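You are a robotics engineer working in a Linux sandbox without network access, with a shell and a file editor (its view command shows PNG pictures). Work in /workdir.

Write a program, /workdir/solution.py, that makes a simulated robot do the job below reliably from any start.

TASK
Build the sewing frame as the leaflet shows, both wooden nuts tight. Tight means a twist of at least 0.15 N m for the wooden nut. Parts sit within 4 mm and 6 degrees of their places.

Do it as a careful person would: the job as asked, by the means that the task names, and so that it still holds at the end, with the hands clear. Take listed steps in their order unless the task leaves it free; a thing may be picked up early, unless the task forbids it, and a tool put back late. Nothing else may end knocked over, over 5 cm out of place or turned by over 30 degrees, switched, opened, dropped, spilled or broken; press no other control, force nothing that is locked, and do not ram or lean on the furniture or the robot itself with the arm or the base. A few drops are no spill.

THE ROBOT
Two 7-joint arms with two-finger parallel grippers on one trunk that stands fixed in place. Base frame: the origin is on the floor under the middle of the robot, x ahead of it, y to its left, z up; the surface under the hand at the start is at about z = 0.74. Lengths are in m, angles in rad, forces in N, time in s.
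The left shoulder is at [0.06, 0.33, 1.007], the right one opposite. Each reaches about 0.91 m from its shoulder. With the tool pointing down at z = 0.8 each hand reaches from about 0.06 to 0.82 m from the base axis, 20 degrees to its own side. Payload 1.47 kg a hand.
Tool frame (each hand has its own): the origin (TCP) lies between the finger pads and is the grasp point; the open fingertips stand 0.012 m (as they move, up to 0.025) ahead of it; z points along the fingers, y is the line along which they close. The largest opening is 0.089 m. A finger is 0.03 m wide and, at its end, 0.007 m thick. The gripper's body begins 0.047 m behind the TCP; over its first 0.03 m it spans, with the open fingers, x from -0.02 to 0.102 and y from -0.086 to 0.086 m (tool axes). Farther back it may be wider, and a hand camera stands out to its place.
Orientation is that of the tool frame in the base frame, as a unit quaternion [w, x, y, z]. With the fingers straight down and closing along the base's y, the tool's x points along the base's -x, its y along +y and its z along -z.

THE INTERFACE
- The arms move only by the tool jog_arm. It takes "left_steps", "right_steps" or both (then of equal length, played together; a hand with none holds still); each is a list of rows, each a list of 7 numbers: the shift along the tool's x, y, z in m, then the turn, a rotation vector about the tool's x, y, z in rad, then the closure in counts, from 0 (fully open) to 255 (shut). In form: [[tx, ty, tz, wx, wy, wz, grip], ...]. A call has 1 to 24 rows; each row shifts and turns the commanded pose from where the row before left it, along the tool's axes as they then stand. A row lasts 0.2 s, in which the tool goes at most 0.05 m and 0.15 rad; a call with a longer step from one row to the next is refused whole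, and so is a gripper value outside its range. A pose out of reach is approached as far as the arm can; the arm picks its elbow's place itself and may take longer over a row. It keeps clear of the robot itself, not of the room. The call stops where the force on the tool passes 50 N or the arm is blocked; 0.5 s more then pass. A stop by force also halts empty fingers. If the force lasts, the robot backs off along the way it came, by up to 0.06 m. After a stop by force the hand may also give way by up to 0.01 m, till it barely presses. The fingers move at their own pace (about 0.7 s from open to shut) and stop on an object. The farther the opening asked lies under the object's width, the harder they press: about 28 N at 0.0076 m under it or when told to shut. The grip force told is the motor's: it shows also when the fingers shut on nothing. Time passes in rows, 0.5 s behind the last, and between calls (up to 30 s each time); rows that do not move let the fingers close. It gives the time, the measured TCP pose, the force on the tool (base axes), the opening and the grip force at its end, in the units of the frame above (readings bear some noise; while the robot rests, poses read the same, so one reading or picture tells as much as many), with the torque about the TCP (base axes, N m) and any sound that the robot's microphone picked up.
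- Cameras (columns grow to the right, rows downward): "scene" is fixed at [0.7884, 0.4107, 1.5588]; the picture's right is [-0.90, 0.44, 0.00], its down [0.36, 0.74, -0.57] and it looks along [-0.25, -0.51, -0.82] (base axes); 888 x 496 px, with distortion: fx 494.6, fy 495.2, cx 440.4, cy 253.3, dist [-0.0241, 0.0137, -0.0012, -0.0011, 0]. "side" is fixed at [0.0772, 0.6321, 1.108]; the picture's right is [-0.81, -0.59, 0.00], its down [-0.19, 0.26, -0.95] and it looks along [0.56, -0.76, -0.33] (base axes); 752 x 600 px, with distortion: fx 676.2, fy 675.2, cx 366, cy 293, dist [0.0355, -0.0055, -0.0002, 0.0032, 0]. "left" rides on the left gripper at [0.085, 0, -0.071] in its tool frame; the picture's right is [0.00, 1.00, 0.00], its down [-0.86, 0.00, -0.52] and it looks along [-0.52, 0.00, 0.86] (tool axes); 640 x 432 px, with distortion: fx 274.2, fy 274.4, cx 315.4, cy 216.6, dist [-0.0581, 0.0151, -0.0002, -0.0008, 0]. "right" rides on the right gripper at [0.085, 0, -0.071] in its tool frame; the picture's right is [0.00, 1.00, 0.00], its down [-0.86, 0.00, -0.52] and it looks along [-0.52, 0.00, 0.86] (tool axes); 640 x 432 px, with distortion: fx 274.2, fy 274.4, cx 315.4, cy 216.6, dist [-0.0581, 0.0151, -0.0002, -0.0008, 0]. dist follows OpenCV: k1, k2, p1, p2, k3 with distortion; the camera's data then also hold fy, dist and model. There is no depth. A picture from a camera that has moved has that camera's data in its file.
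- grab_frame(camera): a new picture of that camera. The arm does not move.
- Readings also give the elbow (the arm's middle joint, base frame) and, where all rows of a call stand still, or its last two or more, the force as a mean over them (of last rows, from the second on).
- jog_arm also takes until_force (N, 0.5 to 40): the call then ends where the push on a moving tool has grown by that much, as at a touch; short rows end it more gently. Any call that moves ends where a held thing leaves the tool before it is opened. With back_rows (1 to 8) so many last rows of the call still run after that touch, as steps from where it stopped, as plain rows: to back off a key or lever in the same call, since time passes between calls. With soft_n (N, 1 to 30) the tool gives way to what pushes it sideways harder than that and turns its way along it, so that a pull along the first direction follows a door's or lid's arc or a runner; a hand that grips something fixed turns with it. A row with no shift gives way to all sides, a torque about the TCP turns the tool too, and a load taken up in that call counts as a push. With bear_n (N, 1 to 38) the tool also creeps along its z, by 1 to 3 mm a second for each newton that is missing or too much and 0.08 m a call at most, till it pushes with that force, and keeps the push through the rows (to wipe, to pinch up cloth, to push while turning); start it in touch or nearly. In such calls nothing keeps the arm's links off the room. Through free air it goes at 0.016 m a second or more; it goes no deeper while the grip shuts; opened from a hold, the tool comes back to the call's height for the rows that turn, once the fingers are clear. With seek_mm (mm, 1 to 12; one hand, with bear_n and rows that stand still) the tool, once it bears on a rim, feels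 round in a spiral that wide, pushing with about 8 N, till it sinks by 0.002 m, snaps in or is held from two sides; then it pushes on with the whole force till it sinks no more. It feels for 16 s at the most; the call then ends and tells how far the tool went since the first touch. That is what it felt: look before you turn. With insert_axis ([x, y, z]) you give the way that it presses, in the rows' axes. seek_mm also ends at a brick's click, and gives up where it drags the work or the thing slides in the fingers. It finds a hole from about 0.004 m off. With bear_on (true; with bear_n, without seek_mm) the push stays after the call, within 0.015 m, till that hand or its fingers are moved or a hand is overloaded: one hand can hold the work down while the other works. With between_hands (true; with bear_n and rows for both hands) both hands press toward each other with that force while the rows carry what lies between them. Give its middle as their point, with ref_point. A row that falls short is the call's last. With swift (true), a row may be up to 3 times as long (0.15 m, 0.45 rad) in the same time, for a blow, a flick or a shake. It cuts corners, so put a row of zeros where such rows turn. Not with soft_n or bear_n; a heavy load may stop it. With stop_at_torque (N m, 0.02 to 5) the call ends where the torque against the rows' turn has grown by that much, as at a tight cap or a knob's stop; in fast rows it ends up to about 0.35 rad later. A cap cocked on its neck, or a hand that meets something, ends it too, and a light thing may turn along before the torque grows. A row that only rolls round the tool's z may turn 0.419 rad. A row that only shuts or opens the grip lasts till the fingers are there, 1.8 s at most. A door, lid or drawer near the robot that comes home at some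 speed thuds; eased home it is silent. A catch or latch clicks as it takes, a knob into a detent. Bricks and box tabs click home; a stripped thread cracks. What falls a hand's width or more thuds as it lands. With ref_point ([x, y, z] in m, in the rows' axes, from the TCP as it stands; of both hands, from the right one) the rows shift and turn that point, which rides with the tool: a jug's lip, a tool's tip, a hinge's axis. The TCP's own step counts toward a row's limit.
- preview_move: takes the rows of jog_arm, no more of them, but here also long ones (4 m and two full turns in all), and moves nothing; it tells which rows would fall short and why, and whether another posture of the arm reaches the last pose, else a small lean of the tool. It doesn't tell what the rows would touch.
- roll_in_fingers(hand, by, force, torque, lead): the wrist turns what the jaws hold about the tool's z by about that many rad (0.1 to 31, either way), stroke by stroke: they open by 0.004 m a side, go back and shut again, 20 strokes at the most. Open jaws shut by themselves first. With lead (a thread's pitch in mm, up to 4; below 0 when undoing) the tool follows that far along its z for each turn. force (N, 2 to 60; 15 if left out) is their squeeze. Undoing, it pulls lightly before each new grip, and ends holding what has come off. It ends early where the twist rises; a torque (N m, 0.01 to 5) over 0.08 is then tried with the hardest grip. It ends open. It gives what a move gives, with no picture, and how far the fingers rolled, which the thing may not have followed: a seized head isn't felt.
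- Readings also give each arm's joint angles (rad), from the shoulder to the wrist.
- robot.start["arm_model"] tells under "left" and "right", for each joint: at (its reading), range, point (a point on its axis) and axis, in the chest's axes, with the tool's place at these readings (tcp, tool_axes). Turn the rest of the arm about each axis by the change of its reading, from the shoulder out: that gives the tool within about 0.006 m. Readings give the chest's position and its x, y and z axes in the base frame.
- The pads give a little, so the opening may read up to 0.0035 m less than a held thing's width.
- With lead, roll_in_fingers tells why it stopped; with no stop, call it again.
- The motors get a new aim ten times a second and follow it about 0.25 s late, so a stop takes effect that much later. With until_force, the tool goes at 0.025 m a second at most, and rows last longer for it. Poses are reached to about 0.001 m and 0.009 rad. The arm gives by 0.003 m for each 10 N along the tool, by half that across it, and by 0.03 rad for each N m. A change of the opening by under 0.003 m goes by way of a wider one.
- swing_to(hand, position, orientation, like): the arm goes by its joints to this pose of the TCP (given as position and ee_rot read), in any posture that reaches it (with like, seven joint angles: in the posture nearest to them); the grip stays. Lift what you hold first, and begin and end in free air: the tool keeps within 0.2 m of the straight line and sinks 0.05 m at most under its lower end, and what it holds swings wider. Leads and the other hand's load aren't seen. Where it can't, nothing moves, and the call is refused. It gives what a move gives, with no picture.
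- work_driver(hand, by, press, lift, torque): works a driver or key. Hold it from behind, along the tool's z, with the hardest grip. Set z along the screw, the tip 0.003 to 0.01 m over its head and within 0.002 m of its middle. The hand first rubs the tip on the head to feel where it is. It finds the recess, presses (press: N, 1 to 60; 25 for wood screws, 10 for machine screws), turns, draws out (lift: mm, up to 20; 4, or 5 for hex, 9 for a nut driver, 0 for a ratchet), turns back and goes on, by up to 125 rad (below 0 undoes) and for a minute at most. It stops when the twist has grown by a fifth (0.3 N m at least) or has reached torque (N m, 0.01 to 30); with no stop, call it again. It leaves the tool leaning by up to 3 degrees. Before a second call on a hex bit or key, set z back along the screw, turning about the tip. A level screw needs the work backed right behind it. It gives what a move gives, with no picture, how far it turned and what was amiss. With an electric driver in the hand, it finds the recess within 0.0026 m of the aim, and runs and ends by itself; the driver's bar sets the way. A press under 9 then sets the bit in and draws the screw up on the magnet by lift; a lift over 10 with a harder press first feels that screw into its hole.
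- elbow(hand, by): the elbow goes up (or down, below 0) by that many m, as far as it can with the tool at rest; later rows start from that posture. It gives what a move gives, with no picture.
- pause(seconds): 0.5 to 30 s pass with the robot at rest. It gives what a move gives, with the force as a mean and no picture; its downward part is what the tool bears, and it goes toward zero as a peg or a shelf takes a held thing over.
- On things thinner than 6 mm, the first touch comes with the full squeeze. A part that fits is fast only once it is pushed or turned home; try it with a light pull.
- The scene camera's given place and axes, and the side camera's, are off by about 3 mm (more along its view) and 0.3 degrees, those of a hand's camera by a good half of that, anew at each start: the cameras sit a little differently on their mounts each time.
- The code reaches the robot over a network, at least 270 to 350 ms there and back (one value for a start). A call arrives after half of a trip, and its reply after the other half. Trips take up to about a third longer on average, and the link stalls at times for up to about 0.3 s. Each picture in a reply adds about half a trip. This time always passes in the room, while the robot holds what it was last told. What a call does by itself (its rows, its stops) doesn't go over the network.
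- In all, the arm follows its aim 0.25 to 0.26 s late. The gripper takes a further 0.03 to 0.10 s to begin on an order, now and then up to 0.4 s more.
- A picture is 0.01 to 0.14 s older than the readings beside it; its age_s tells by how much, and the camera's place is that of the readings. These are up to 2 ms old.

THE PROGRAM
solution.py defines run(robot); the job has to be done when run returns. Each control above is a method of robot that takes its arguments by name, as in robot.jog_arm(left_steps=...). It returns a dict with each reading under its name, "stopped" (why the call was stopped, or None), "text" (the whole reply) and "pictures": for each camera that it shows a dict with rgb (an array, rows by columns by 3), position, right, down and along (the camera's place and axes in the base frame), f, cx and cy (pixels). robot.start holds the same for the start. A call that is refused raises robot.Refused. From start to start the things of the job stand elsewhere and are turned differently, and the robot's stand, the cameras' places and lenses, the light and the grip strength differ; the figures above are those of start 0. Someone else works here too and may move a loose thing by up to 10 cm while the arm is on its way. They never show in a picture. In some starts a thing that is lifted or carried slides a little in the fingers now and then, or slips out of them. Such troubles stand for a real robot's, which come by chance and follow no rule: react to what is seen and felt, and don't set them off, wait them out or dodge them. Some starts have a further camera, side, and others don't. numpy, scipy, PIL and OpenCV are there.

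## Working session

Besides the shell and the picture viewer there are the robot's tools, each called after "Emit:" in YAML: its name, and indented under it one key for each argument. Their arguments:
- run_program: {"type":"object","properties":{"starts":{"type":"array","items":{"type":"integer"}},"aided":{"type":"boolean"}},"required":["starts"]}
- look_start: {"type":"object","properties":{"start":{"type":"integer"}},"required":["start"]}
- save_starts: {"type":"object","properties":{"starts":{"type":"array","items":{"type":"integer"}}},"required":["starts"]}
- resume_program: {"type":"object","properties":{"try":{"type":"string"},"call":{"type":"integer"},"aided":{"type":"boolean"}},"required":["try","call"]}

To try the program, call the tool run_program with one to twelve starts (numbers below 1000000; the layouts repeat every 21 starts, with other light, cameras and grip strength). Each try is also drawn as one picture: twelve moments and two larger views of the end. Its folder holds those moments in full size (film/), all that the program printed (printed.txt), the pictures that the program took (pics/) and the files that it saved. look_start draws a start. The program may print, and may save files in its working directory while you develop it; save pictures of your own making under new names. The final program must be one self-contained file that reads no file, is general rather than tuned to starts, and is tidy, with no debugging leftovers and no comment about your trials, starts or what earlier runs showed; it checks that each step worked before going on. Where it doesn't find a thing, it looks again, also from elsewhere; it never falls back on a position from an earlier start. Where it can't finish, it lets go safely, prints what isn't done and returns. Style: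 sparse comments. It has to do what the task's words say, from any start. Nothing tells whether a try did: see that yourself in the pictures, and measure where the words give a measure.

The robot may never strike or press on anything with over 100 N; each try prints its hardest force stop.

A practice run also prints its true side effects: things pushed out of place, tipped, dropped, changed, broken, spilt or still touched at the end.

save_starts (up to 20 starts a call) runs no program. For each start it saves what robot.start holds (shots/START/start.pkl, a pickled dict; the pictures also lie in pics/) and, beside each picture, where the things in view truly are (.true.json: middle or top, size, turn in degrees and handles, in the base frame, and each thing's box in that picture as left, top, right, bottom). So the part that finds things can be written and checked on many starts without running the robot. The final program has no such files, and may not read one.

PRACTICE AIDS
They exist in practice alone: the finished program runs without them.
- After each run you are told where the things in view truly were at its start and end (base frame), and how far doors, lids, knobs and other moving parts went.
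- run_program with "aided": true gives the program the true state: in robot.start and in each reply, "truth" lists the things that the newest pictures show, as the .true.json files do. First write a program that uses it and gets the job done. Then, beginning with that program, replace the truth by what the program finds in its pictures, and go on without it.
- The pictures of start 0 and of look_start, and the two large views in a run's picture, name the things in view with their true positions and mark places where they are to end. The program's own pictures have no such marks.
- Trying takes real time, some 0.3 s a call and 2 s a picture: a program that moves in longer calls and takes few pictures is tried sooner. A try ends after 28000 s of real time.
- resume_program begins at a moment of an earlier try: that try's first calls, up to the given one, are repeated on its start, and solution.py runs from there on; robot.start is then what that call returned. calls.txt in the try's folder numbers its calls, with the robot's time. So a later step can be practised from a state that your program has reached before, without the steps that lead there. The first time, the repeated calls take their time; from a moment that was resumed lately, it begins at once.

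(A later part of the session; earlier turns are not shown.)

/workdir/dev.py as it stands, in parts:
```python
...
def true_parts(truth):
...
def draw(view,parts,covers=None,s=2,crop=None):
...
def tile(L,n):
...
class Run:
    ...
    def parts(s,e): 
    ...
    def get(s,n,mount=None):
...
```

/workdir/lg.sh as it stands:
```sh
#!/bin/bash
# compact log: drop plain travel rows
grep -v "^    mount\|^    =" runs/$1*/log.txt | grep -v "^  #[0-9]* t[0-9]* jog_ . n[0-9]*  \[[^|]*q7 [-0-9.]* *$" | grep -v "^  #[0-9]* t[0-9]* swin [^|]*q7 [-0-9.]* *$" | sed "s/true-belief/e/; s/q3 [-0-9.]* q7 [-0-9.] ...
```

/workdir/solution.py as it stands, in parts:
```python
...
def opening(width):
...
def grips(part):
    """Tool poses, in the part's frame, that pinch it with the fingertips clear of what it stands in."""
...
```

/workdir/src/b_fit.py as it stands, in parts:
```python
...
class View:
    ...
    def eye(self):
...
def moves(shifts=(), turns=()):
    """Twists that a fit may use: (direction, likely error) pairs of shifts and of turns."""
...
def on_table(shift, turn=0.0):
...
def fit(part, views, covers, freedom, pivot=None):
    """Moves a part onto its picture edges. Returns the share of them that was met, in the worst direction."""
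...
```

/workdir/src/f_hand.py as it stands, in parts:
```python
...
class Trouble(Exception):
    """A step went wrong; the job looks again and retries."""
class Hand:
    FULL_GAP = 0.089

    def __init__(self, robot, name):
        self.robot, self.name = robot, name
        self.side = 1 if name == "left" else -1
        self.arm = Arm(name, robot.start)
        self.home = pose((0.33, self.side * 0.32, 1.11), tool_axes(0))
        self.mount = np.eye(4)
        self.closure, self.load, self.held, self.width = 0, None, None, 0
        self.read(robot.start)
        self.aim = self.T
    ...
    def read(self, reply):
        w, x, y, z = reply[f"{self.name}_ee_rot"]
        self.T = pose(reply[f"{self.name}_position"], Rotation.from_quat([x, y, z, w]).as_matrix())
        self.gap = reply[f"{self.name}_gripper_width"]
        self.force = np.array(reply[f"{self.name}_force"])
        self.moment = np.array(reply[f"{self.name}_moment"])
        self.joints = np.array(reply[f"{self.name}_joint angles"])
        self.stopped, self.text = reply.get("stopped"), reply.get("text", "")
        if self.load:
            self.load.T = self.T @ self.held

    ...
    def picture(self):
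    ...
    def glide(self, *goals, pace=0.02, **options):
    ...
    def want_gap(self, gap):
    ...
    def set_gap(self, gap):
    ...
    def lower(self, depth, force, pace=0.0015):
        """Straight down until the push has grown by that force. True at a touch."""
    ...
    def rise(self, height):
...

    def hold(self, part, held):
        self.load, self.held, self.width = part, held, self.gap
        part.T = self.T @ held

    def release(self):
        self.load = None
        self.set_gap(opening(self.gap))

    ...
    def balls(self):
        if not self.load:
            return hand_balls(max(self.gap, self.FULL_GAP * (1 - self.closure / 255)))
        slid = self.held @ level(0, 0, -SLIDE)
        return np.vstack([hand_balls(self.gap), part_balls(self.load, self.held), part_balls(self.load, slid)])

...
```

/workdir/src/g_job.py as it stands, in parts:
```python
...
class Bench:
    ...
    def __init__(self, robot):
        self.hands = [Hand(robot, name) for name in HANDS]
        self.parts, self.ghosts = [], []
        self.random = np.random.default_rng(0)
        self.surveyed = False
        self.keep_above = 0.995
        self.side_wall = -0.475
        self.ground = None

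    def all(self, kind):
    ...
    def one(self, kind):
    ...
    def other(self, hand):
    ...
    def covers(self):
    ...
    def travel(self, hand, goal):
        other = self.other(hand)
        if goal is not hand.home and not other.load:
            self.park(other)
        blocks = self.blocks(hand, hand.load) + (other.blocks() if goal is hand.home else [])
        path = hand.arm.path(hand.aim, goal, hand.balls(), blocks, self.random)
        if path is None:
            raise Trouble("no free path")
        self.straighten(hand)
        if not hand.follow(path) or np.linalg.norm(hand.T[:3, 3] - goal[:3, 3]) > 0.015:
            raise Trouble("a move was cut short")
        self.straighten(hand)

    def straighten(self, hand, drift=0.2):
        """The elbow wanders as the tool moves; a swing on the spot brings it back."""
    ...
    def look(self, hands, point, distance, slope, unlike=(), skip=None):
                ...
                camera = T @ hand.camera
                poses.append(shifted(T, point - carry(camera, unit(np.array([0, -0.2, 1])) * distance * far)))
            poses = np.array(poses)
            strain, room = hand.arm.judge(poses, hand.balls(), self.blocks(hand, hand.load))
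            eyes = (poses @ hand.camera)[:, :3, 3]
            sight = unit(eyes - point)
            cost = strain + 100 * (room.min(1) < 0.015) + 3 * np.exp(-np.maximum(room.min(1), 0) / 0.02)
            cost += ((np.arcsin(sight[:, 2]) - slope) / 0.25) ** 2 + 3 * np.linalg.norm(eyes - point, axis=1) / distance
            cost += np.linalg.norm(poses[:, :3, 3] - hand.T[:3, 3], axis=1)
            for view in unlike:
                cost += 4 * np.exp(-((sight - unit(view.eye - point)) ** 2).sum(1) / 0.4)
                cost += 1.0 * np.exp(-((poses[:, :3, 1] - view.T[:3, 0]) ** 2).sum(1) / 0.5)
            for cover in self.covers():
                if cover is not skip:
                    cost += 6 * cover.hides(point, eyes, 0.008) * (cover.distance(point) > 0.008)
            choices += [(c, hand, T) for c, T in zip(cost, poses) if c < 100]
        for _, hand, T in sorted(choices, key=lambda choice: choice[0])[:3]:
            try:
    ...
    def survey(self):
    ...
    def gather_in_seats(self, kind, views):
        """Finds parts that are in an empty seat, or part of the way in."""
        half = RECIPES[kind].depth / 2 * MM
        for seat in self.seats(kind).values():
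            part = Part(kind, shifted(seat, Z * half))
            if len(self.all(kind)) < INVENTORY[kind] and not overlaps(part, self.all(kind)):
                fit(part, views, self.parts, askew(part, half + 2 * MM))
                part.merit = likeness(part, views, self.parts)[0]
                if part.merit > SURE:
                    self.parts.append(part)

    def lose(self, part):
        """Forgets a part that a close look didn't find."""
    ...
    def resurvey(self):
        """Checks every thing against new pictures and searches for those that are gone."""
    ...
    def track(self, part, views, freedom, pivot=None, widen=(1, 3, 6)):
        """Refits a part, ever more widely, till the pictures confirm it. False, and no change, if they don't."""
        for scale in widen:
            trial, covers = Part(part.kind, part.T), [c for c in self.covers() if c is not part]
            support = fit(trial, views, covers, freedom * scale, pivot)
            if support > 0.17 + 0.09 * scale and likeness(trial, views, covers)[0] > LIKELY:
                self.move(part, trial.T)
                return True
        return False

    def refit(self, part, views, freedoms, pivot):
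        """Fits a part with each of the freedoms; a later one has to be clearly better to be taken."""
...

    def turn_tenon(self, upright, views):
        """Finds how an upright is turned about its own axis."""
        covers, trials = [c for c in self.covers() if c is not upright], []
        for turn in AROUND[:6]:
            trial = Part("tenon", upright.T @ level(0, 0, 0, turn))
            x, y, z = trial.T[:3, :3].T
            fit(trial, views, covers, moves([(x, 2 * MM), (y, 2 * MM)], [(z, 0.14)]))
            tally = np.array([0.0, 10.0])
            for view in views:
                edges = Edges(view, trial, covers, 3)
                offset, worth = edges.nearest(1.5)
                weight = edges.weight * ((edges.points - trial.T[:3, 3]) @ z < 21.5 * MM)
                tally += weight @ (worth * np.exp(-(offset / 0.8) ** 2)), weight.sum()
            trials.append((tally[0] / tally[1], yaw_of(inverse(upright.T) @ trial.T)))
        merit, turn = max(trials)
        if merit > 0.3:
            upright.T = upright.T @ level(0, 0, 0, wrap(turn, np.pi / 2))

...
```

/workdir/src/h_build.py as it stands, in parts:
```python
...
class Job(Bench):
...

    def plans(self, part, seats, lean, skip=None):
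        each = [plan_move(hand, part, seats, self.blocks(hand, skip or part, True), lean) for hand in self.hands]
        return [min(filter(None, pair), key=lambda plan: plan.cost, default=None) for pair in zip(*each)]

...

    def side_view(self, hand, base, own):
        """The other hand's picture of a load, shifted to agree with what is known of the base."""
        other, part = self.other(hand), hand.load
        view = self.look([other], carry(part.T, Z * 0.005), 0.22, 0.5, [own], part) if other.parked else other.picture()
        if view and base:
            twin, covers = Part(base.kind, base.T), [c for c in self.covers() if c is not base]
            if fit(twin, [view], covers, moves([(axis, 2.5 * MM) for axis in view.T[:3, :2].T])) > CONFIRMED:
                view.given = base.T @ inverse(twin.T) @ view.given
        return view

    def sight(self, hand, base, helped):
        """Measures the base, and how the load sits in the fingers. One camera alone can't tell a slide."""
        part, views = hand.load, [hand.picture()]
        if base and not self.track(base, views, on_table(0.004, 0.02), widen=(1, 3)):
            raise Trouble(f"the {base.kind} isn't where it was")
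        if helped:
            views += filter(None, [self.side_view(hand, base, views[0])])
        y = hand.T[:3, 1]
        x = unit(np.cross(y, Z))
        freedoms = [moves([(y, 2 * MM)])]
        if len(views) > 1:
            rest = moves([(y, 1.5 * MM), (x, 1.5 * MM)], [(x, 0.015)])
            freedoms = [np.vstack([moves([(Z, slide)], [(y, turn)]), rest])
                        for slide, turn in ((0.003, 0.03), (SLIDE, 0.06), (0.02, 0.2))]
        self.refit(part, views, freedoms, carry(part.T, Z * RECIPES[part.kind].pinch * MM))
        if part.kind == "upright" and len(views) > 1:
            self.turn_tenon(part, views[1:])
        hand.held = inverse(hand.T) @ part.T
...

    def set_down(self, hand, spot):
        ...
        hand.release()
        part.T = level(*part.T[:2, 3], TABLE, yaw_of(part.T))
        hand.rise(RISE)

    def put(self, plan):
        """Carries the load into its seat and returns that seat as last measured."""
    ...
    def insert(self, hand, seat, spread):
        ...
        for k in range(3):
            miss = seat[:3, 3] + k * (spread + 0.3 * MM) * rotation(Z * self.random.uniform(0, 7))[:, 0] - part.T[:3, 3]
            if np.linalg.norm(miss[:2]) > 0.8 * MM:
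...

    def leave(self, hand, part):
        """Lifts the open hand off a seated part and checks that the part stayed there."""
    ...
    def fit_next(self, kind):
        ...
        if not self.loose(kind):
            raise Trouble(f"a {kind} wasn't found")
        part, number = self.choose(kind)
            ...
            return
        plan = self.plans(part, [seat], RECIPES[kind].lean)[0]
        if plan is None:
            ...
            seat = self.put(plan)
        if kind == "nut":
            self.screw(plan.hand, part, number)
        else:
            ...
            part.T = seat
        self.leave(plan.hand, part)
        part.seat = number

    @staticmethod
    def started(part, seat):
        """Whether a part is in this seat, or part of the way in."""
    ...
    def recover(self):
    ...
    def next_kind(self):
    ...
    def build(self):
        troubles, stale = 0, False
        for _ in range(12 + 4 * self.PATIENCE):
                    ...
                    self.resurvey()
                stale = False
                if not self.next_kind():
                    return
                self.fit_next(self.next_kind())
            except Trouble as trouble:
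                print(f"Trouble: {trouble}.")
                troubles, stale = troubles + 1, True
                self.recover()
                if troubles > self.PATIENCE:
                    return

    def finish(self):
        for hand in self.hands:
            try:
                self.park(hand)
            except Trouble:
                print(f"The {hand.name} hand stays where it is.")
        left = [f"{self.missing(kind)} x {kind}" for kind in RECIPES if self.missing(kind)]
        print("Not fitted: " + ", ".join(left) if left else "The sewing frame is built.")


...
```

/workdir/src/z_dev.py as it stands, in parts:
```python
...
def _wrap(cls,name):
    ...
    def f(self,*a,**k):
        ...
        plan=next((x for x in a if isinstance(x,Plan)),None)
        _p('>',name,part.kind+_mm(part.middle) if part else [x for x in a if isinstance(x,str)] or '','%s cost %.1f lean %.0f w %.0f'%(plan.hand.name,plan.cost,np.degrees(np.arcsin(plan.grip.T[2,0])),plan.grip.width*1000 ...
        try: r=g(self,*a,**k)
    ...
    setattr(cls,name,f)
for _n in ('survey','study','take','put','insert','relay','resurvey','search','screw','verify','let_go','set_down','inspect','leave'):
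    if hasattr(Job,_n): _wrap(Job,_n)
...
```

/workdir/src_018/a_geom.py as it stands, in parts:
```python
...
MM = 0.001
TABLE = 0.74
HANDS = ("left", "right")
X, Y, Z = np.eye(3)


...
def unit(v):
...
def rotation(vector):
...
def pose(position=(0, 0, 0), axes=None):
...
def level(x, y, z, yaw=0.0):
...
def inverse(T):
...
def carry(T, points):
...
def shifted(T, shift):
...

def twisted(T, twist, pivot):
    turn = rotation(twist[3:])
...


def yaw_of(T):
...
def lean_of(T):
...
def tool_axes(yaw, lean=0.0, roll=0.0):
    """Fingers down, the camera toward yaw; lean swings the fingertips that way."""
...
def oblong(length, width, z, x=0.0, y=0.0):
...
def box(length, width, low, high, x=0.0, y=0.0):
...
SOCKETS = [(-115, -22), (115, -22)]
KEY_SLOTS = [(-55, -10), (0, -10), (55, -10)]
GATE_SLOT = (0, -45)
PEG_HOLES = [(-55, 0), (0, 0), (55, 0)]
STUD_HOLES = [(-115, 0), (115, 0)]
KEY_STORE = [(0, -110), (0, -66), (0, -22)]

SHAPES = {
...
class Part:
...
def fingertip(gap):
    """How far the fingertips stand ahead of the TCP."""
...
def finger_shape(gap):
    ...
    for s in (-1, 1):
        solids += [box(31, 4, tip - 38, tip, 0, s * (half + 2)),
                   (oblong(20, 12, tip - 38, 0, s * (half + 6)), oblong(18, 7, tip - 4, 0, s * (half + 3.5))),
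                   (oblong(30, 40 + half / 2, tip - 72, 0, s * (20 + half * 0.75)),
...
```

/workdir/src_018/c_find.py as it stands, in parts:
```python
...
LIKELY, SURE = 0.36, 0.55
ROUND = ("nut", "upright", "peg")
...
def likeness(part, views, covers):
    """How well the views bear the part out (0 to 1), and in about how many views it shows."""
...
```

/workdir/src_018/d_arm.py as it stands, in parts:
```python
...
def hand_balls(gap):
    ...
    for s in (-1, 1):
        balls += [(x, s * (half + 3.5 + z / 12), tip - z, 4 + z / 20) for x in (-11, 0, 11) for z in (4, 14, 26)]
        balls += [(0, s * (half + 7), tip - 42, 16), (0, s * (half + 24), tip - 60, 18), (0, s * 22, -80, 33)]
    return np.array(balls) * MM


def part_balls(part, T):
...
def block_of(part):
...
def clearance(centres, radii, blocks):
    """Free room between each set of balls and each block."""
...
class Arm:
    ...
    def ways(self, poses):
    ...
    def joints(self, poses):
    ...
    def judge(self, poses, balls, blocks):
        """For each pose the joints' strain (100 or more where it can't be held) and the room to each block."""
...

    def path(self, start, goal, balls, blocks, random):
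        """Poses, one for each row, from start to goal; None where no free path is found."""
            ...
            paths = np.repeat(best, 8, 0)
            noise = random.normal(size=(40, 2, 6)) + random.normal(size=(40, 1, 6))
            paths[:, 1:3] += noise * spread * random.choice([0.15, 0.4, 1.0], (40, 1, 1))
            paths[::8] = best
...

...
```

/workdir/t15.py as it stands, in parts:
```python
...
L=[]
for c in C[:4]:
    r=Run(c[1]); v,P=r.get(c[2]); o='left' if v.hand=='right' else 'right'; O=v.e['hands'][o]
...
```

View /workdir/v/a.png

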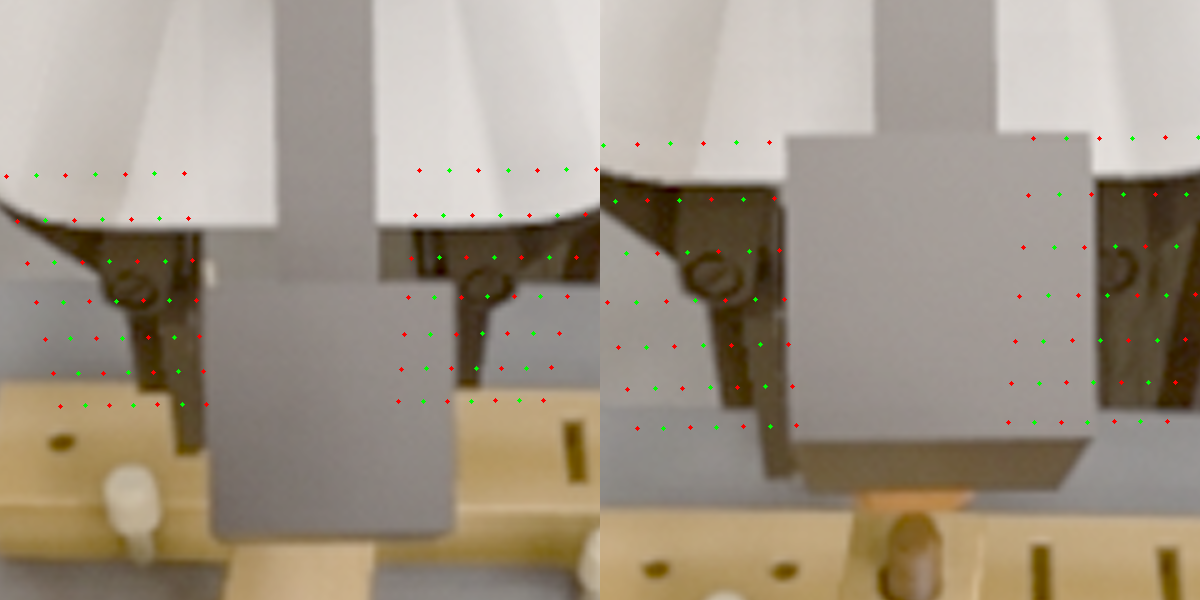

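```bash
cd /workdir && sed -i 's/for c in C\[:4\]:/for c in [C[2],C[5]]:/; s/s=5; im/s=4; im/' t15.py && export OMP_NUM_THREADS=1 OPENBLAS_NUM_THREADS=1 && python t15.py >/dev/null
```

```text
(no output)
```

View /workdir/v/a.png

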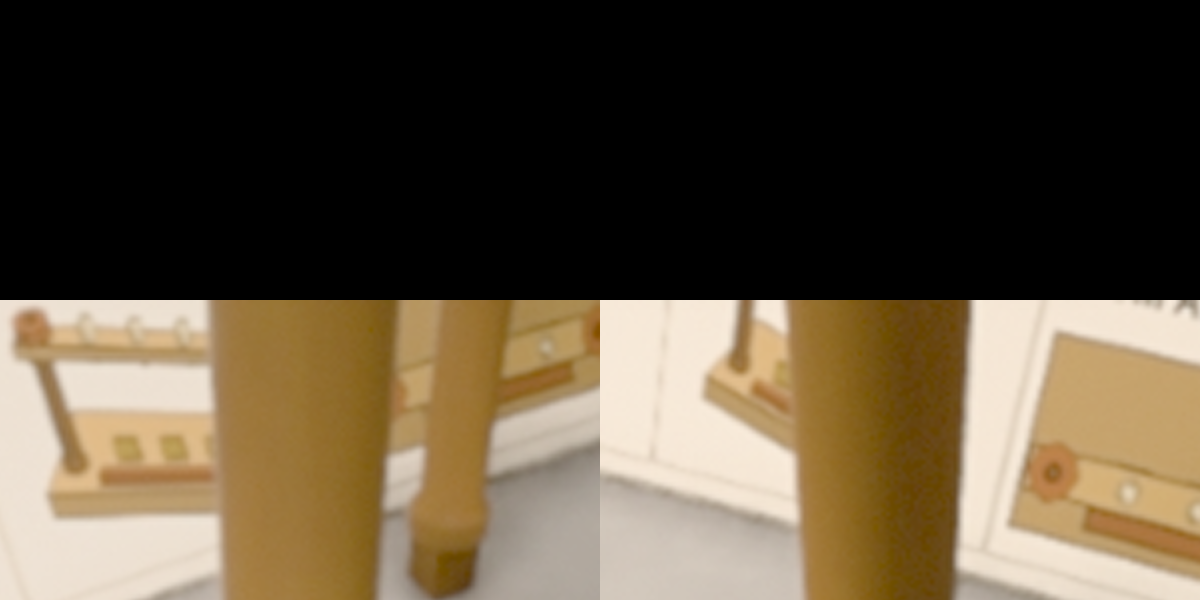

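```bash
cd /workdir
./lg.sh 019_start6 170 | grep -B7 -A1 "TROUBLE" | head -24; echo ------; ./lg.sh 019_start4 150 | grep -B5 "TROUBLE" | grep -v "pic" | head -30; for r in 013_start13 014_start14 015_start14 016_start14; do echo $r; ./lg.sh $r 130 | grep -B2 "slipped" | grep -v pic| head -8; done
```

```text
  #254 t829 r n7  5} [628.3 -85.7 967.8] F[0.4, -0.1, -0.3] w15.5  
  #256 t836 r n24  5} [630.5 -86.8 938.1] F[-1.1, 2.6, 1.6] w15.5   23 : touch
< insert peg e [-0.7 -0.2 0.2] yaw 0.4 tilt 1/0.4 True
< put peg e [-0.7 -0.2 0.2] yaw 0.4 tilt 1/0.4 
  #259 pic53 right
    fit 0.93 l0.86 v1 moved [1.2 -0.0 5.4] [0. 0. 0.] peg e [-0.8 -0.7 -5.4] yaw 0.5 tilt 0/0.0
< inspect peg e [0.4 -0.7 0.0] yaw 0.5 tilt 0/0.0 False
< TROUBLE leave the peg isn't seated 
> resurvey  
------
    fit 0.99 l1.00 v1 moved [-0.0 0.6 0.0] [ 0.   0.  -0.1] strip e [1.2 -0.6 0.0] yaw 0.1 tilt 0/0.0
  #32 t92 l n12  5} [448.2 28.8 779.1] F[0.0, 0.7, -1.1] w27.7  
< take strip e [-0.2 -1.1 -9.5] yaw 0.1 tilt 4/0.3 
> put strip[447.2 28.1 801.5] left cost 0.8 lean 0 w 14
  #35 t97 l n6  [455.9 23.1 836.9] F[0.5, -0.2, 0.6] w0.0   2 : the held thing left the tool; the commanded pose is now the measured one
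< TROUBLE put the strip slipped out strip e [-2.8 4.2 -57.7] yaw -1.9 tilt 0/0.2
--
< resurvey  
> study strip[570.4 -45.5 760.6] 
< TROUBLE study the strip isn't where it was strip e [-117.8 73.3 -8.1] yaw -2.2 tilt 0/0.4
--
    fit 0.79 l0.79 v1 moved [-0.2 0.0 0.0] [ 0.   0.  -1.3] nut e [0.3 -0.3 0.0] yaw -1.3 tilt 0/0.0
  #246 t687 l n12  5} [732.8 73.1 770.2] F[-0.3, 0.0, 0.3] w52.8  
< take nut e [0.2 -1.3 0.5] yaw -0.3 tilt 0/0.2 
> set_down nut[733.8 69.3 796.5] 
< TROUBLE set_down the nut slipped out nut e [12.8 17.1 -33.0] yaw 5.6 tilt 1/0.2
< TROUBLE relay the nut slipped out nut e [12.8 17.1 -33.0] yaw 5.6 tilt 1/0.2
013_start13
014_start14
015_start14
016_start14
> put upright[784.6 49.0 879.1] left cost 1.6 lean 30 w 11
  #235 t483 l n11  [694.5 -54.4 1016.2] F[-0.6, -0.9, -0.5] w0.0   7 : the held thing left the tool; the commanded pose is now the
< TROUBLE put the upright slipped out upright e [57.3 -14.3 -176.5] yaw -18.6 tilt 89/0.2
```

```bash
cd /workdir && cp -r src src_019 && cat > t15.py <<'E'
from dev import *
r=Run('019_start4')
e=[e for e in r.ev if e['tag']=='resurvey'][0]; print(e['pics'])
V=[r.get(n)[0] for n in range(e['pics']-5,e['pics']+1)]
P=[p for p in r.parts(e) if p.kind!='strip']
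T=[p for p in true_parts(e['truth']) if p.kind=='strip']
for ev in r.ev:
    if ev['pics'] in range(e['pics']-5,e['pics']+1): T+= [p for p in true_parts(ev['truth']) if p.kind=='strip']
t=T[0]; print(t.middle,t.tilt,likeness(t,V,P),[p.middle for p in P if p.kind=='bed'])
cv2.imwrite('v/a.png',cv2.resize(tile([draw(v,[t],P,s=1) for v in V],3),None,fx=.6,fy=.6,interpolation=cv2.INTER_AREA))
E
export OMP_NUM_THREADS=1 OPENBLAS_NUM_THREADS=1; python t15.py
```

```text
15
[0.453 0.027 0.751] 0 (np.float64(0.47272654177967866), np.float64(5.0)) [array([ 0.61552571, -0.0461847 ,  0.755     ])]
```

View /workdir/v/a.png

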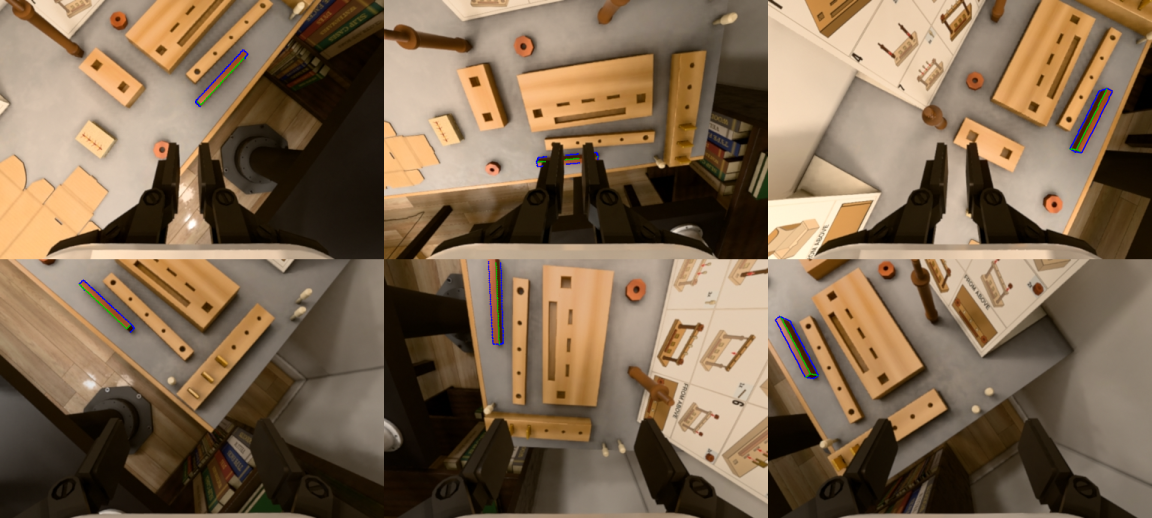

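```bash
cd /workdir && python - <<'E'
import re
def sub(f,a,b,n=1):
    s=open(f).read(); assert a in s,(f,a); open(f,'w').write(s.replace(a,b) if n==0 else s.replace(a,b,n))
sub('src/a_geom.py','KEY_STORE = [(0, -110), (0, -66), (0, -22)]\n','')
sub('src/a_geom.py','(oblong(20, 12, tip - 38, 0, s * (half + 6)), oblong(18, 7, tip - 4, 0, s * (half + 3.5))),',
 '(oblong(20, 16, tip - 38, 0, s * (half + 8)), oblong(18, 13, tip - 10, 0, s * (half + 6.5))),')
sub('src/a_geom.py','box(31, 4, tip - 38, tip, 0, s * (half + 2))','box(31, 6, tip - 38, tip, 0, s * (half + 3))')
sub('src/a_geom.py','HANDS = ("left", "right")\n','HANDS = ("left", "right")\nCHANCE = np.random.default_rng(0)\n')
sub('src/d_arm.py','''        balls += [(x, s * (half + 3.5 + z / 12), tip - z, 4 + z / 20) for x in (-11, 0, 11) for z in (4, 14, 26)]
''','''        balls += [(x, s * (half + 3.5), tip - z, 4.1) for x in (-11, 0, 11) for z in (4, 14, 26)]
        balls += [(x, s * (half + 9.7), tip - z, 5) for x in (-5, 5) for z in (14, 22)]
''')
sub('src/d_arm.py','def path(self, start, goal, balls, blocks, random):','def path(self, start, goal, balls, blocks):')
sub('src/d_arm.py','random.normal','CHANCE.normal',0)
sub('src/d_arm.py','random.choice','CHANCE.choice',0)
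sub('src/g_job.py','        self.random = np.random.default_rng(0)\n','        self.setbacks = 0\n')
sub('src/g_job.py','blocks, self.random)','blocks)')
sub('src/h_build.py','self.random.uniform','CHANCE.uniform')
sub('src/f_hand.py','''        self.moment = np.array(reply[f"{self.name}_moment"])\n''','')
E
cat > src/e_grip.py <<'E'


# ---------------------------------------------------------------- choosing grips

RISE = 0.05
SLIDE = 0.012
LEANS = np.radians([0, 10, -10, 20, -20, 30, -30, 40, -40, 50, -50, 60, -60, 70, -70])
PAD_SPOTS = sorted(itertools.product(range(-10, 11, 2), range(2, 20)), key=lambda s: 0.5 * abs(s[0]) - s[1])
AROUND = np.arange(24) * np.pi / 12
SPARE = 0.014
OPENINGS = (SPARE, 0), (0.008, 1.5), (0.005, 4)
LONG = ("strip", "upright", "crossbar")

# base, seats: what it goes on and where (mm); depth: how far it goes in; turns: its like turns;
# pinch, floor: height of the grip and the fingertips' lowest; sides: (camera's yaw, width, cost); lean: the most.
Recipe = namedtuple("Recipe", "base seats depth turns pinch floor sides lean")
RECIPES = {
    "strip": Recipe("bed", [(*GATE_SLOT, 18)], 12, AROUND[::12], 18, 13.5, [(a, 14, 0) for a in AROUND[::12]], 0.6),
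    "key": Recipe("bed", [(*p, 14) for p in KEY_SLOTS], 16, AROUND[::12], 30, 20,
                  [(a, 5, 0) for a in AROUND[::12]] + [(a, 26, 0.5) for a in AROUND[6::12]], 1.1),
    "upright": Recipe("bed", [(*p, 8) for p in SOCKETS], 22, AROUND[::6], 160, 144, [(a, 11, 0) for a in AROUND], 0.6),
    "crossbar": Recipe("bed", [(0, -22, 150)], 36, AROUND[::12], 9, 2, [(a, 30, 0) for a in AROUND[::12]], 0.6),
    "nut": Recipe("crossbar", [(*p, 16) for p in STUD_HOLES], 18, AROUND, 8, 2.5,
                  [(a + np.pi / 8, 39, 0) for a in AROUND[::3]], 0.0),
    "peg": Recipe("crossbar", [(*p, -10) for p in PEG_HOLES], 26, AROUND, 35, 28.5, [(a, 16, 0) for a in AROUND], 1.1),
}
Grip = namedtuple("Grip", "T width spare cost")
Plan = namedtuple("Plan", "cost hand part grip seat")


def fitting_grips(part):
    """Tool poses, in the part's frame, that pinch it with the fingertips clear of what it goes into."""
    recipe, up = RECIPES[part.kind], part.T[2, :3]
    sides, lying = recipe.sides, up[2] < 0.5
    if lying and part.kind in LONG:
        return
    if lying and part.kind == "peg":
        sides = [(np.arctan2(up[1], up[0]) + a, *sides[0][1:]) for a in (0, np.pi)]
    ground = (part.shape.corners @ up).min() + 1.5 * MM
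    spots = np.array([(x, 0, z) for x, z in PAD_SPOTS]) * MM
    for (yaw, width, cost), lean in itertools.product(sides, LEANS if lying else LEANS[:9]):
        R = tool_axes(yaw, lean)
        if abs(lean) > recipe.lean or abs(R[:, 1] @ up) > 0.45 or R[:, 2] @ up > -0.5:
            continue
        tips = Z * recipe.pinch * MM + spots @ R.T
        corners = tips + np.array([-15 * MM, 15 * MM])[:, None, None] * R[:, 0]
        clear = (corners[..., 2].min(0) >= recipe.floor * MM) & ((corners @ up).min(0) >= ground)
        if clear.any():
            T = pose(tips[clear.argmax()] - fingertip(width * MM) * R[:, 2], R)
            yield Grip(T, width * MM, SPARE, cost + (lean / 0.5) ** 2 + (1 + R[:, 2] @ up) * lying * 4)


def level_frame(part):
    """Axes in the part's frame: x along it as it lies, z as nearly up as its faces allow."""
    up = part.T[2, :3]
    if part.kind in ("peg", "upright") and up[2] < 0.8:
        x, z = Z, unit(up * [1, 1, 0])
    else:
        z = np.eye(3)[np.abs(up).argmax()] * np.sign(up[np.abs(up).argmax()])
        x = np.eye(3)[(part.shape.size * (z == 0)).argmax()]
    return pose(part.shape.middle, np.c_[x, np.cross(z, x), z])


def lifting_grips(part):
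    """Grips from above that lift a part as it lies, whether or not it could be fitted that way."""
    frame = level_frame(part)
    points = carry(inverse(frame), part.shape.edges[:, :3])
    length = np.ptp(points[:, 0])
    places = [(0, x * length) for x in (0, -0.12, 0.12, -0.25, 0.25, -0.35, 0.35)[:7 if length > 0.06 else 3]]
    for (yaw, along), back, lean in itertools.product(places + [(np.pi / 2, 0)] * (length < 0.06), (0, np.pi), LEANS[:7]):
        R = tool_axes(yaw + back, lean)
        between = points[np.abs((points - X * along) @ tool_axes(yaw)[:, 0]) < 0.014]
        width = np.ptp(between @ R[:, 1])
        tip = max(points[:, 2].min() + 1.5 * MM, between[:, 2].max() - 0.024) + 0.015 * abs(np.sin(lean))
        T = pose(np.array([along, 0, tip]) - fingertip(width) * R[:, 2], R)
        if tip < between[:, 2].max() - 2.5 * MM:
            yield Grip(frame @ T, width, SPARE, (lean / 0.4) ** 2 + (along / 0.05) ** 2 + 2 * yaw)


def stance_cost(arm, poses, gap, blocks):
    """Cost of going straight down to each pose from above; 100 or more where that can't be done."""
    stack = np.array([poses] * 3)
    stack[:, :, 2, 3] += np.array([0, RISE / 2, RISE])[:, None]
    strain, room = arm.judge(stack.reshape(-1, 4, 4), hand_balls(gap), blocks)
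    strain, room = strain.reshape(3, -1).max(0), room.reshape(3, len(poses), -1).min(0)
    tops = np.array([T[2, 3] + np.abs(T[2, :3]) @ half for T, half in blocks])
    beside = tops > (poses[:, 2, 3] + fingertip(gap) * poses[:, 2, 2] - 0.015 * np.abs(poses[:, 2, 0]))[:, None]
    crowding = (4 * np.exp(-np.maximum(room, 0) / 0.009) * beside).sum(1)
    return strain + crowding + 100 * (room < np.where(beside, 2 * MM, 0.5 * MM)).any(1)


def usable(hand, part, grips, blocks, whim):
    """The grips that the hand can reach, the cheapest first. whim adds chance, so that a retry differs."""
    rated = []
    for width, (spare, extra) in itertools.product({g.width for g in grips}, OPENINGS):
        alike = [g for g in grips if g.width == width]
        costs = stance_cost(hand.arm, np.array([part.T @ g.T for g in alike]), width + spare, blocks)
        costs += extra + whim * (CHANCE.random(len(alike)) + CHANCE.random())
        rated += [g._replace(spare=spare, cost=g.cost + cost) for g, cost in zip(alike, costs) if cost < 50]
    return sorted(rated, key=lambda grip: grip.cost)


def plan_move(hand, part, grips, goals, blocks):
    """The best way for one hand to take a part to any of the goals, with one of the usable grips."""
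    best, tried = None, set()
    turns = RECIPES[part.kind].turns
    for grip in grips:
        if best and grip.cost >= best.cost:
            break
        sort = grip.width, round(grip.T[2, 0], 2), round(yaw_of(grip.T) / AROUND[1] + 0.1) % (24 // len(turns))
        if sort not in tried:
            tried.add(sort)
            poses = goals @ grip.T
            swing = np.abs(hand.arm.ways(poses)[:, 5] - hand.arm.ways((part.T @ grip.T)[None])[0, 5])
            total = grip.cost + stance_cost(hand.arm, poses, grip.width + SPARE, blocks) + 0.1 * swing
            total += np.linalg.norm(goals[:, :3, 3] - part.T[:3, 3], axis=1)
            if total.min() < (best.cost if best else 50):
                best = Plan(total.min(), hand, part, grip, goals[total.argmin()])
    return best


def likes(kind, seat):
    """The poses in which a part sits equally well."""
    return np.array([seat @ level(0, 0, 0, turn) for turn in RECIPES[kind].turns])


def cheapest(plans):
    return min(filter(None, plans), key=lambda plan: plan.cost, default=None)
E
```

```text
(no output)
```

```bash
cd /workdir && cat > ed.py <<'E'
def sub(f,a,b,n=1):
    f='src/'+[x for x in __import__('os').listdir('src') if x.startswith(f)][0]
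    s=open(f).read(); assert a in s,(f,a); open(f,'w').write(s.replace(a,b) if n==0 else s.replace(a,b,n))
def cut(f,a,b,new):
    f='src/'+[x for x in __import__('os').listdir('src') if x.startswith(f)][0]
    s=open(f).read(); i=s.index(a); j=s.index(b,i+1) if b else len(s); open(f,'w').write(s[:i]+new+s[j:])
E
python - <<'E'
from ed import *
sub('e','def fitting_grips(part):','def fitting_grips(part, most):')
sub('e','abs(lean) > recipe.lean or','abs(lean) > most or')
cut('e','        tip = max(points[:, 2].min()','def stance_cost','''        top = between[:, 2].max()
        tip = np.array([along, 0, max(top - 0.024, between[:, 2].min())])
        tip[2] += max(0, (points @ up).min() + 1.5 * MM - tip @ up + 0.015 * abs(R[:, 0] @ up) + width * abs(R[:, 1] @ up))
        if tip[2] < top - 2.5 * MM:
            T = frame @ pose(tip - fingertip(width) * R[:, 2], R)
            yield Grip(T, round(width, 3), SPARE, (lean / 0.4) ** 2 + (along / 0.05) ** 2 + 2 * yaw)


def apart(one, other):
    """Whether two hands can hold a part with these grips at once."""
    a, b = hand_balls(one.width + SPARE), hand_balls(other.width + SPARE)
    distances = np.linalg.norm(carry(one.T, a[:, :3])[:, None] - carry(other.T, b[:, :3]), axis=-1)
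    return (distances - a[:, 3:] - b[:, 3]).min() > 0.012


''')
sub('e','''    points = carry(inverse(frame), part.shape.edges[:, :3])
''','''    points, up = carry(inverse(frame), part.shape.edges[:, :3]), (part.T @ frame)[2, :3]
''')
cut('e','    best, tried = None, set()','            swing =','''    best, tried = None, set()
    for grip in grips:
        if best and grip.cost >= best.cost:
            break
        poses = goals @ grip.T
        sort = grip.width, min(map(tuple, poses.reshape(-1, 16).round(2)))
        if sort not in tried:
            tried.add(sort)
''')
sub('f','self.set_gap(opening(self.gap))','self.set_gap(self.gap + SPARE)')
sub('f','''    def hold(self, part, held):
        self.load, self.held, self.width = part, held, self.gap
        part.T = self.T @ held
''','''    def grasp(self, part, grip):
        """Shuts the fingers, which draw the part into their middle and in line with their pads."""
        self.set_gap(0)
        if abs(self.gap - grip.width) > 3 * MM:
            raise Trouble(f"the fingers missed the {part.kind}")
        held = inverse(self.T) @ part.T
        centre = carry(held @ grip.T, self.PADS)
        self.held = twisted(held, np.r_[-centre[1] * Y, np.cross(held[:3, :3] @ grip.T[:3, 1], Y)], centre)
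        self.load, self.width, part.T = part, self.gap, self.T @ self.held
''')
sub('f','    FULL_GAP = 0.089\n','    FULL_GAP = 0.089\n    PADS = Z * 0.016\n')
sub('f','slid = self.held @ level(0, 0, -SLIDE)','slid = shifted(self.held, -SLIDE * self.T[2, :3])')
cut('h','    def plans(self','    def side_view','''    def options(self, part, grips, skip=None):
        """Each hand with its usable grips and its obstacles."""
        grips, rooms = list(grips), [self.blocks(hand, skip or part, True) for hand in self.hands]
        return [(hand, usable(hand, part, grips, blocks, self.setbacks), blocks) for hand, blocks in zip(self.hands, rooms)]

    def plans(self, part, seats, skip=None):
        options = self.options(part, fitting_grips(part, RECIPES[part.kind].lean), skip)
        return [cheapest(plan_move(hand, part, grips, likes(part.kind, seat), blocks) for hand, grips, blocks in options)
                for seat in seats]

    def choose(self, kind):
        loose, seats = self.loose(kind), self.seats(kind)
        for part, number in itertools.product(loose, seats):
            if self.started(part, seats[number]):
                return part, number
        costs = np.array([[plan.cost if plan else 15 for plan in self.plans(part, seats.values())] for part in loose])
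        rows, columns = optimize.linear_sum_assignment(costs)
        k = costs[rows, columns].argmin()
        return loose[rows[k]], list(seats)[columns[k]]

    def free_spots(self, part):
        """Poses on the bare table, amid the places where things stood, the roomiest first."""
        hull = cv2.convexHull(np.float32(self.ground * 1000))
        low, high = self.ground.min(0), self.ground.max(0)
        points = [p for p in np.mgrid[low[0]:high[0]:0.02, low[1]:high[1]:0.02].reshape(2, -1).T
                  if cv2.pointPolygonTest(hull, (1000 * p).tolist(), True) > 10]
        rest = inverse(level_frame(part))
        rest[2, 3] -= carry(rest, part.shape.corners)[:, 2].min()
        yaws = [0] if lean_of(rest) < 0.1 and part.kind in ROUND else AROUND[::3]
        spots = [level(*p, TABLE, yaw_of(self.one("bed").T) + yaw) @ rest for p in points for yaw in yaws]
        balls = np.array([part_balls(part, T) for T in spots])
        room = clearance(balls[..., :3], balls[0, :, 3], [block_of(p) for p in self.parts if p is not part]).min(1)
        chosen = []
        for k in np.argsort(-room)[:(room > 0.008).sum()]:
            if len(chosen) < 10 + 2 * len(yaws) and all(np.linalg.norm(spots[k] - T) > 0.06 for T in chosen):
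                chosen.append(spots[k])
        return chosen

    def relay(self, part, seat):
        """Sets a part down where it can be taken with a better grip."""
        standing = lean_of(part.T) < 0.5
        options, routes = self.options(part, fitting_grips(part, 1) if standing else lifting_grips(part)), []
        for spot in self.free_spots(part):
            goals = likes(part.kind, spot) if standing else spot[None]
            first = cheapest(plan_move(hand, part, grips, goals, blocks) for hand, grips, blocks in options)
            if first:
                there = Part(part.kind, spot)
                second = self.plans(there, [seat], part)[0] or self.plan_hand_over(there, seat, part)[1]
                routes.append((first.cost + (second.cost if second else 40), first))
        if not routes:
            raise Trouble(f"no hand can take the {part.kind}")
        plan = min(routes, key=lambda route: route[0])[1]
        self.take(plan)
        self.set_down(plan.hand, plan.seat)

    def plan_hand_over(self, part, seat, skip=None):
        """For a long part on its side: plans for the hand that lifts it and for the hand that fits it."""
        best = None, None
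        if part.kind in LONG and lean_of(part.T) > 0.5:
            seated = Part(part.kind, seat)
            finals, options = list(fitting_grips(seated, 0.4)), self.options(part, lifting_grips(part), skip)
            for (giver, grips, _), (taker, _, blocks) in zip(options, options[::-1]):
                pairs = ((grip, [g for g in finals if abs(g.T[:3, 1] @ grip.T[:3, 2]) > 0.93 and apart(grip, g)])
                         for grip in grips)
                for grip, partners in itertools.islice((pair for pair in pairs if pair[1]), 3):
                    partners = [g._replace(cost=g.cost + grip.cost) for g in partners]
                    plan = plan_move(taker, seated, sorted(partners, key=lambda g: g.cost), likes(part.kind, seat), blocks)
                    if plan and plan is cheapest([best[1], plan]):
                        best = Plan(grip.cost, giver, part, grip, None), plan._replace(part=part)
        return best

    def meeting(self, giver, grip):
        """A pose of the giver's load, low over the table, at which the other hand can come in with that grip."""
        part, taker, tool = giver.load, self.other(giver), inverse(giver.held)
        up, across = -unit(tool[:3, 2] + grip.T[:3, 2]), unit(grip.T[:3, 2] - tool[:3, 2])
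        middle = inverse(pose(grip.T[:3, 3], np.c_[np.cross(across, up), across, up]))
        centre = self.one("bed").middle
        places = itertools.product(centre[0] + np.array([-0.14, -0.07, 0]), centre[1] + np.array([-0.05, 0.05, 0.15]),
                                   (0.87, 0.94, 1.01), np.arange(-1.2, 1.3, 0.4) + np.pi * (giver.side < 0), (-0.3, 0, 0.3))
        poses = np.array([level(*place) @ pose(axes=rotation(X * roll)) @ middle for *place, roll in places])
        costs, balls = 12 * poses[:, 2, 3] + CHANCE.random(len(poses)) * self.setbacks, hand_balls(grip.width + SPARE)
        for hand, T, body in ((giver, tool, giver.balls()), (taker, grip.T, balls), (taker, backed(grip.T), balls)):
            strain, room = hand.arm.judge(poses @ T, body, self.blocks(hand, part, True))
            costs += strain + 100 * (room.min(1) < 0.015) + 4 * np.exp(-np.maximum(room.min(1), 0) / 0.02)
        for k in np.argsort(costs)[:(costs < 100).sum()]:
            links = giver.arm.blocks(giver.arm.joints((poses[k] @ tool)[None])[0][0], poses[k] @ tool, giver.gap)[:-2]
            if taker.arm.judge(np.array([poses[k] @ grip.T, poses[k] @ backed(grip.T)]), balls, links)[1].min() > 0.03:
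                return poses[k]
        raise Trouble("the hands can't meet")

    def hand_over(self, giver, plan):
        taker, part, grip = plan.hand, plan.part, plan.grip
        self.travel(giver, self.meeting(giver, grip) @ inverse(giver.held))
        taker.want_gap(grip.width + SPARE)
        self.travel(taker, backed(part.T @ grip.T))
        x, y, z = giver.T[:3, :3].T
        slides = [moves([(z, slide), (x, slide)], [(y, turn)]) for slide, turn in ((0.004, 0.06), (SLIDE, 0.3))]
        views = [giver.picture(), taker.picture()]
        self.refit(part, views, [np.vstack([slide, moves([(y, 1.5 * MM)])]) for slide in slides], carry(giver.T, giver.PADS))
        giver.held = inverse(giver.T) @ part.T
        taker.glide(backed(part.T @ grip.T, 0.035))
        if not taker.glide(part.T @ grip.T, pace=0.003, until_force=4):
            raise Trouble("the hands didn't meet well")
        taker.grasp(part, grip)
        giver.release()
        giver.glide(backed(giver.aim))

    def reach(self, plan):
        """Puts the open fingers around a part."""
        hand, part, grip = plan.hand, plan.part, plan.grip
        hand.want_gap(grip.width + grip.spare)
        self.travel(hand, shifted(part.T @ grip.T, Z * RISE))
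        self.straighten(hand, 0.03)
        spins = part.kind in ("peg", "upright") and lean_of(part.T) < 0.5
        if not self.track(part, [hand.picture()], on_table(0.006, 0 if spins else 0.08), widen=(1, 2)):
            self.lose(part)
        hand.glide(shifted(part.T @ grip.T, Z * 0.035))
        if hand.lower(0.035, 5, 0.003):
            raise Trouble(f"something is in the way of the {part.kind}")

    def take(self, plan):
        self.reach(plan)
        plan.hand.grasp(plan.part, plan.grip)
        plan.hand.rise(RISE)

''')
sub('h','carry(part.T, Z * RECIPES[part.kind].pinch * MM))\n        if part.kind == "upright"','carry(hand.T, hand.PADS))\n        if part.kind == "upright"')
sub('h','''        if part.kind == "upright" and len(views) > 1:
            self.turn_tenon''','''        if base and part.kind == "upright" and len(views) > 1:
            self.turn_tenon''')
sub('h','part.T = level(*part.T[:2, 3], TABLE, yaw_of(part.T))','part.T = pose(np.r_[part.T[:2, 3], spot[2, 3]], spot[:3, :3])')
cut('h','        plan = self.plans(part, [seat], RECIPES','        if kind == "nut":\n            self.screw','''        lift, plan = self.plan_hand_over(part, seat)
        plan = plan or self.plans(part, [seat])[0]
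        if plan is None:
            return self.relay(part, seat)
        if started and kind == "nut" and part.T[2, 3] < seat[2, 3] + self.THREAD + 3 * MM:
            self.reach(plan)
        else:
            self.take(lift or plan)
            if lift:
                self.hand_over(lift.hand, plan)
            seat = self.put(plan)
''')
sub('h','''        self.leave(plan.hand, part)
        part.seat = number
''','''        self.leave(plan.hand, part)
        part.seat, self.setbacks = number, 0
''')
sub('h','f"a {kind} wasn\'t found"','f"no loose {kind} was found"')
cut('h','        troubles, stale = 0','    def finish','''        stale = False
        for _ in range(70):
            try:
                if not self.surveyed:
                    self.survey()
                elif stale or not self.next_kind():
                    self.resurvey()
                stale = False
                if not self.next_kind():
                    return
                self.fit_next(self.next_kind())
            except Trouble as trouble:
                print(f"Trouble: {trouble}.")
                self.setbacks, stale = self.setbacks + 1, True
                self.recover()
                if self.setbacks > self.PATIENCE:
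                    return

''')
sub('a','def twisted(T','''def backed(T, distance=0.06):
    return shifted(T, -distance * T[:3, 2])


def twisted(T''')
sub('g','''            cost += np.linalg.norm(poses[:, :3, 3] - hand.T[:3, 3], axis=1)
''','''            cost += np.linalg.norm(poses[:, :3, 3] - hand.T[:3, 3], axis=1) + 0.5 * self.setbacks * CHANCE.random(len(cost))
''')
sub('g','''                if part.merit > SURE:
                    self.parts.append(part)''','''                if part.merit > SURE and part.T[2, 3] > seat[2, 3] - 2.5 * MM:
                    self.parts.append(part)''')
cut('g','        trial, covers = Part(part.kind, part.T), [c for c in self.covers() if c is not part]\n        fit(trial, views, covers, moves([(Z, 0.006)','    def turn_tenon','''        covers, merits = [c for c in self.covers() if c is not part], []
        for lift in (0, 0.006):
            trial = Part(part.kind, shifted(part.T, Z * lift))
            fit(trial, views, covers, moves([(Z, 1.5 * MM + lift / 4), (views[0].T[:3, 0], 2 * MM)]))
            merits.append(likeness(trial, views, covers)[0])
        return merits[0] > max(LIKELY, merits[1] - 0.08)

''')
sub('z',"'set_down','inspect','leave'):","'set_down','inspect','leave','hand_over','nudge'):")
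sub('z',"np.degrees(np.arcsin(plan.grip.T[2,0])),plan.grip.width*1000)","np.degrees(np.arcsin(plan.grip.T[2,0])),plan.grip.width*1000)+'+%.0f'%(plan.grip.spare*1000)")
E
cat t13.py | head -30
```

```text
from dev import *
r=Run('016_start7')
L=[]
for n in (14,17):
    v,P=r.get(n); part=v.load
    cov=P+[v.fingers]
    L.append(draw(v,[],cov,4,(part.middle,160)))
    L.append(draw(v,[part],cov,4,(part.middle,160)))
    for dz in range(-8,9,2):
        t=Part('key',shifted(part.T,Z*dz*MM)); cv=[c for c in cov if c is not part]
        s=fit(t,[v],cv,moves([(Z,0.001),(v.H['T'][:3,1],0.001),(v.H['T'][:3,0],0.001)]))
        print(n,dz,'%.2f %.2f'%(s,likeness(t,[v],cv)[0]),((t.middle-part.middle)*1000).round(1))
cv2.imwrite('v/a.png',tile(L,4))
```

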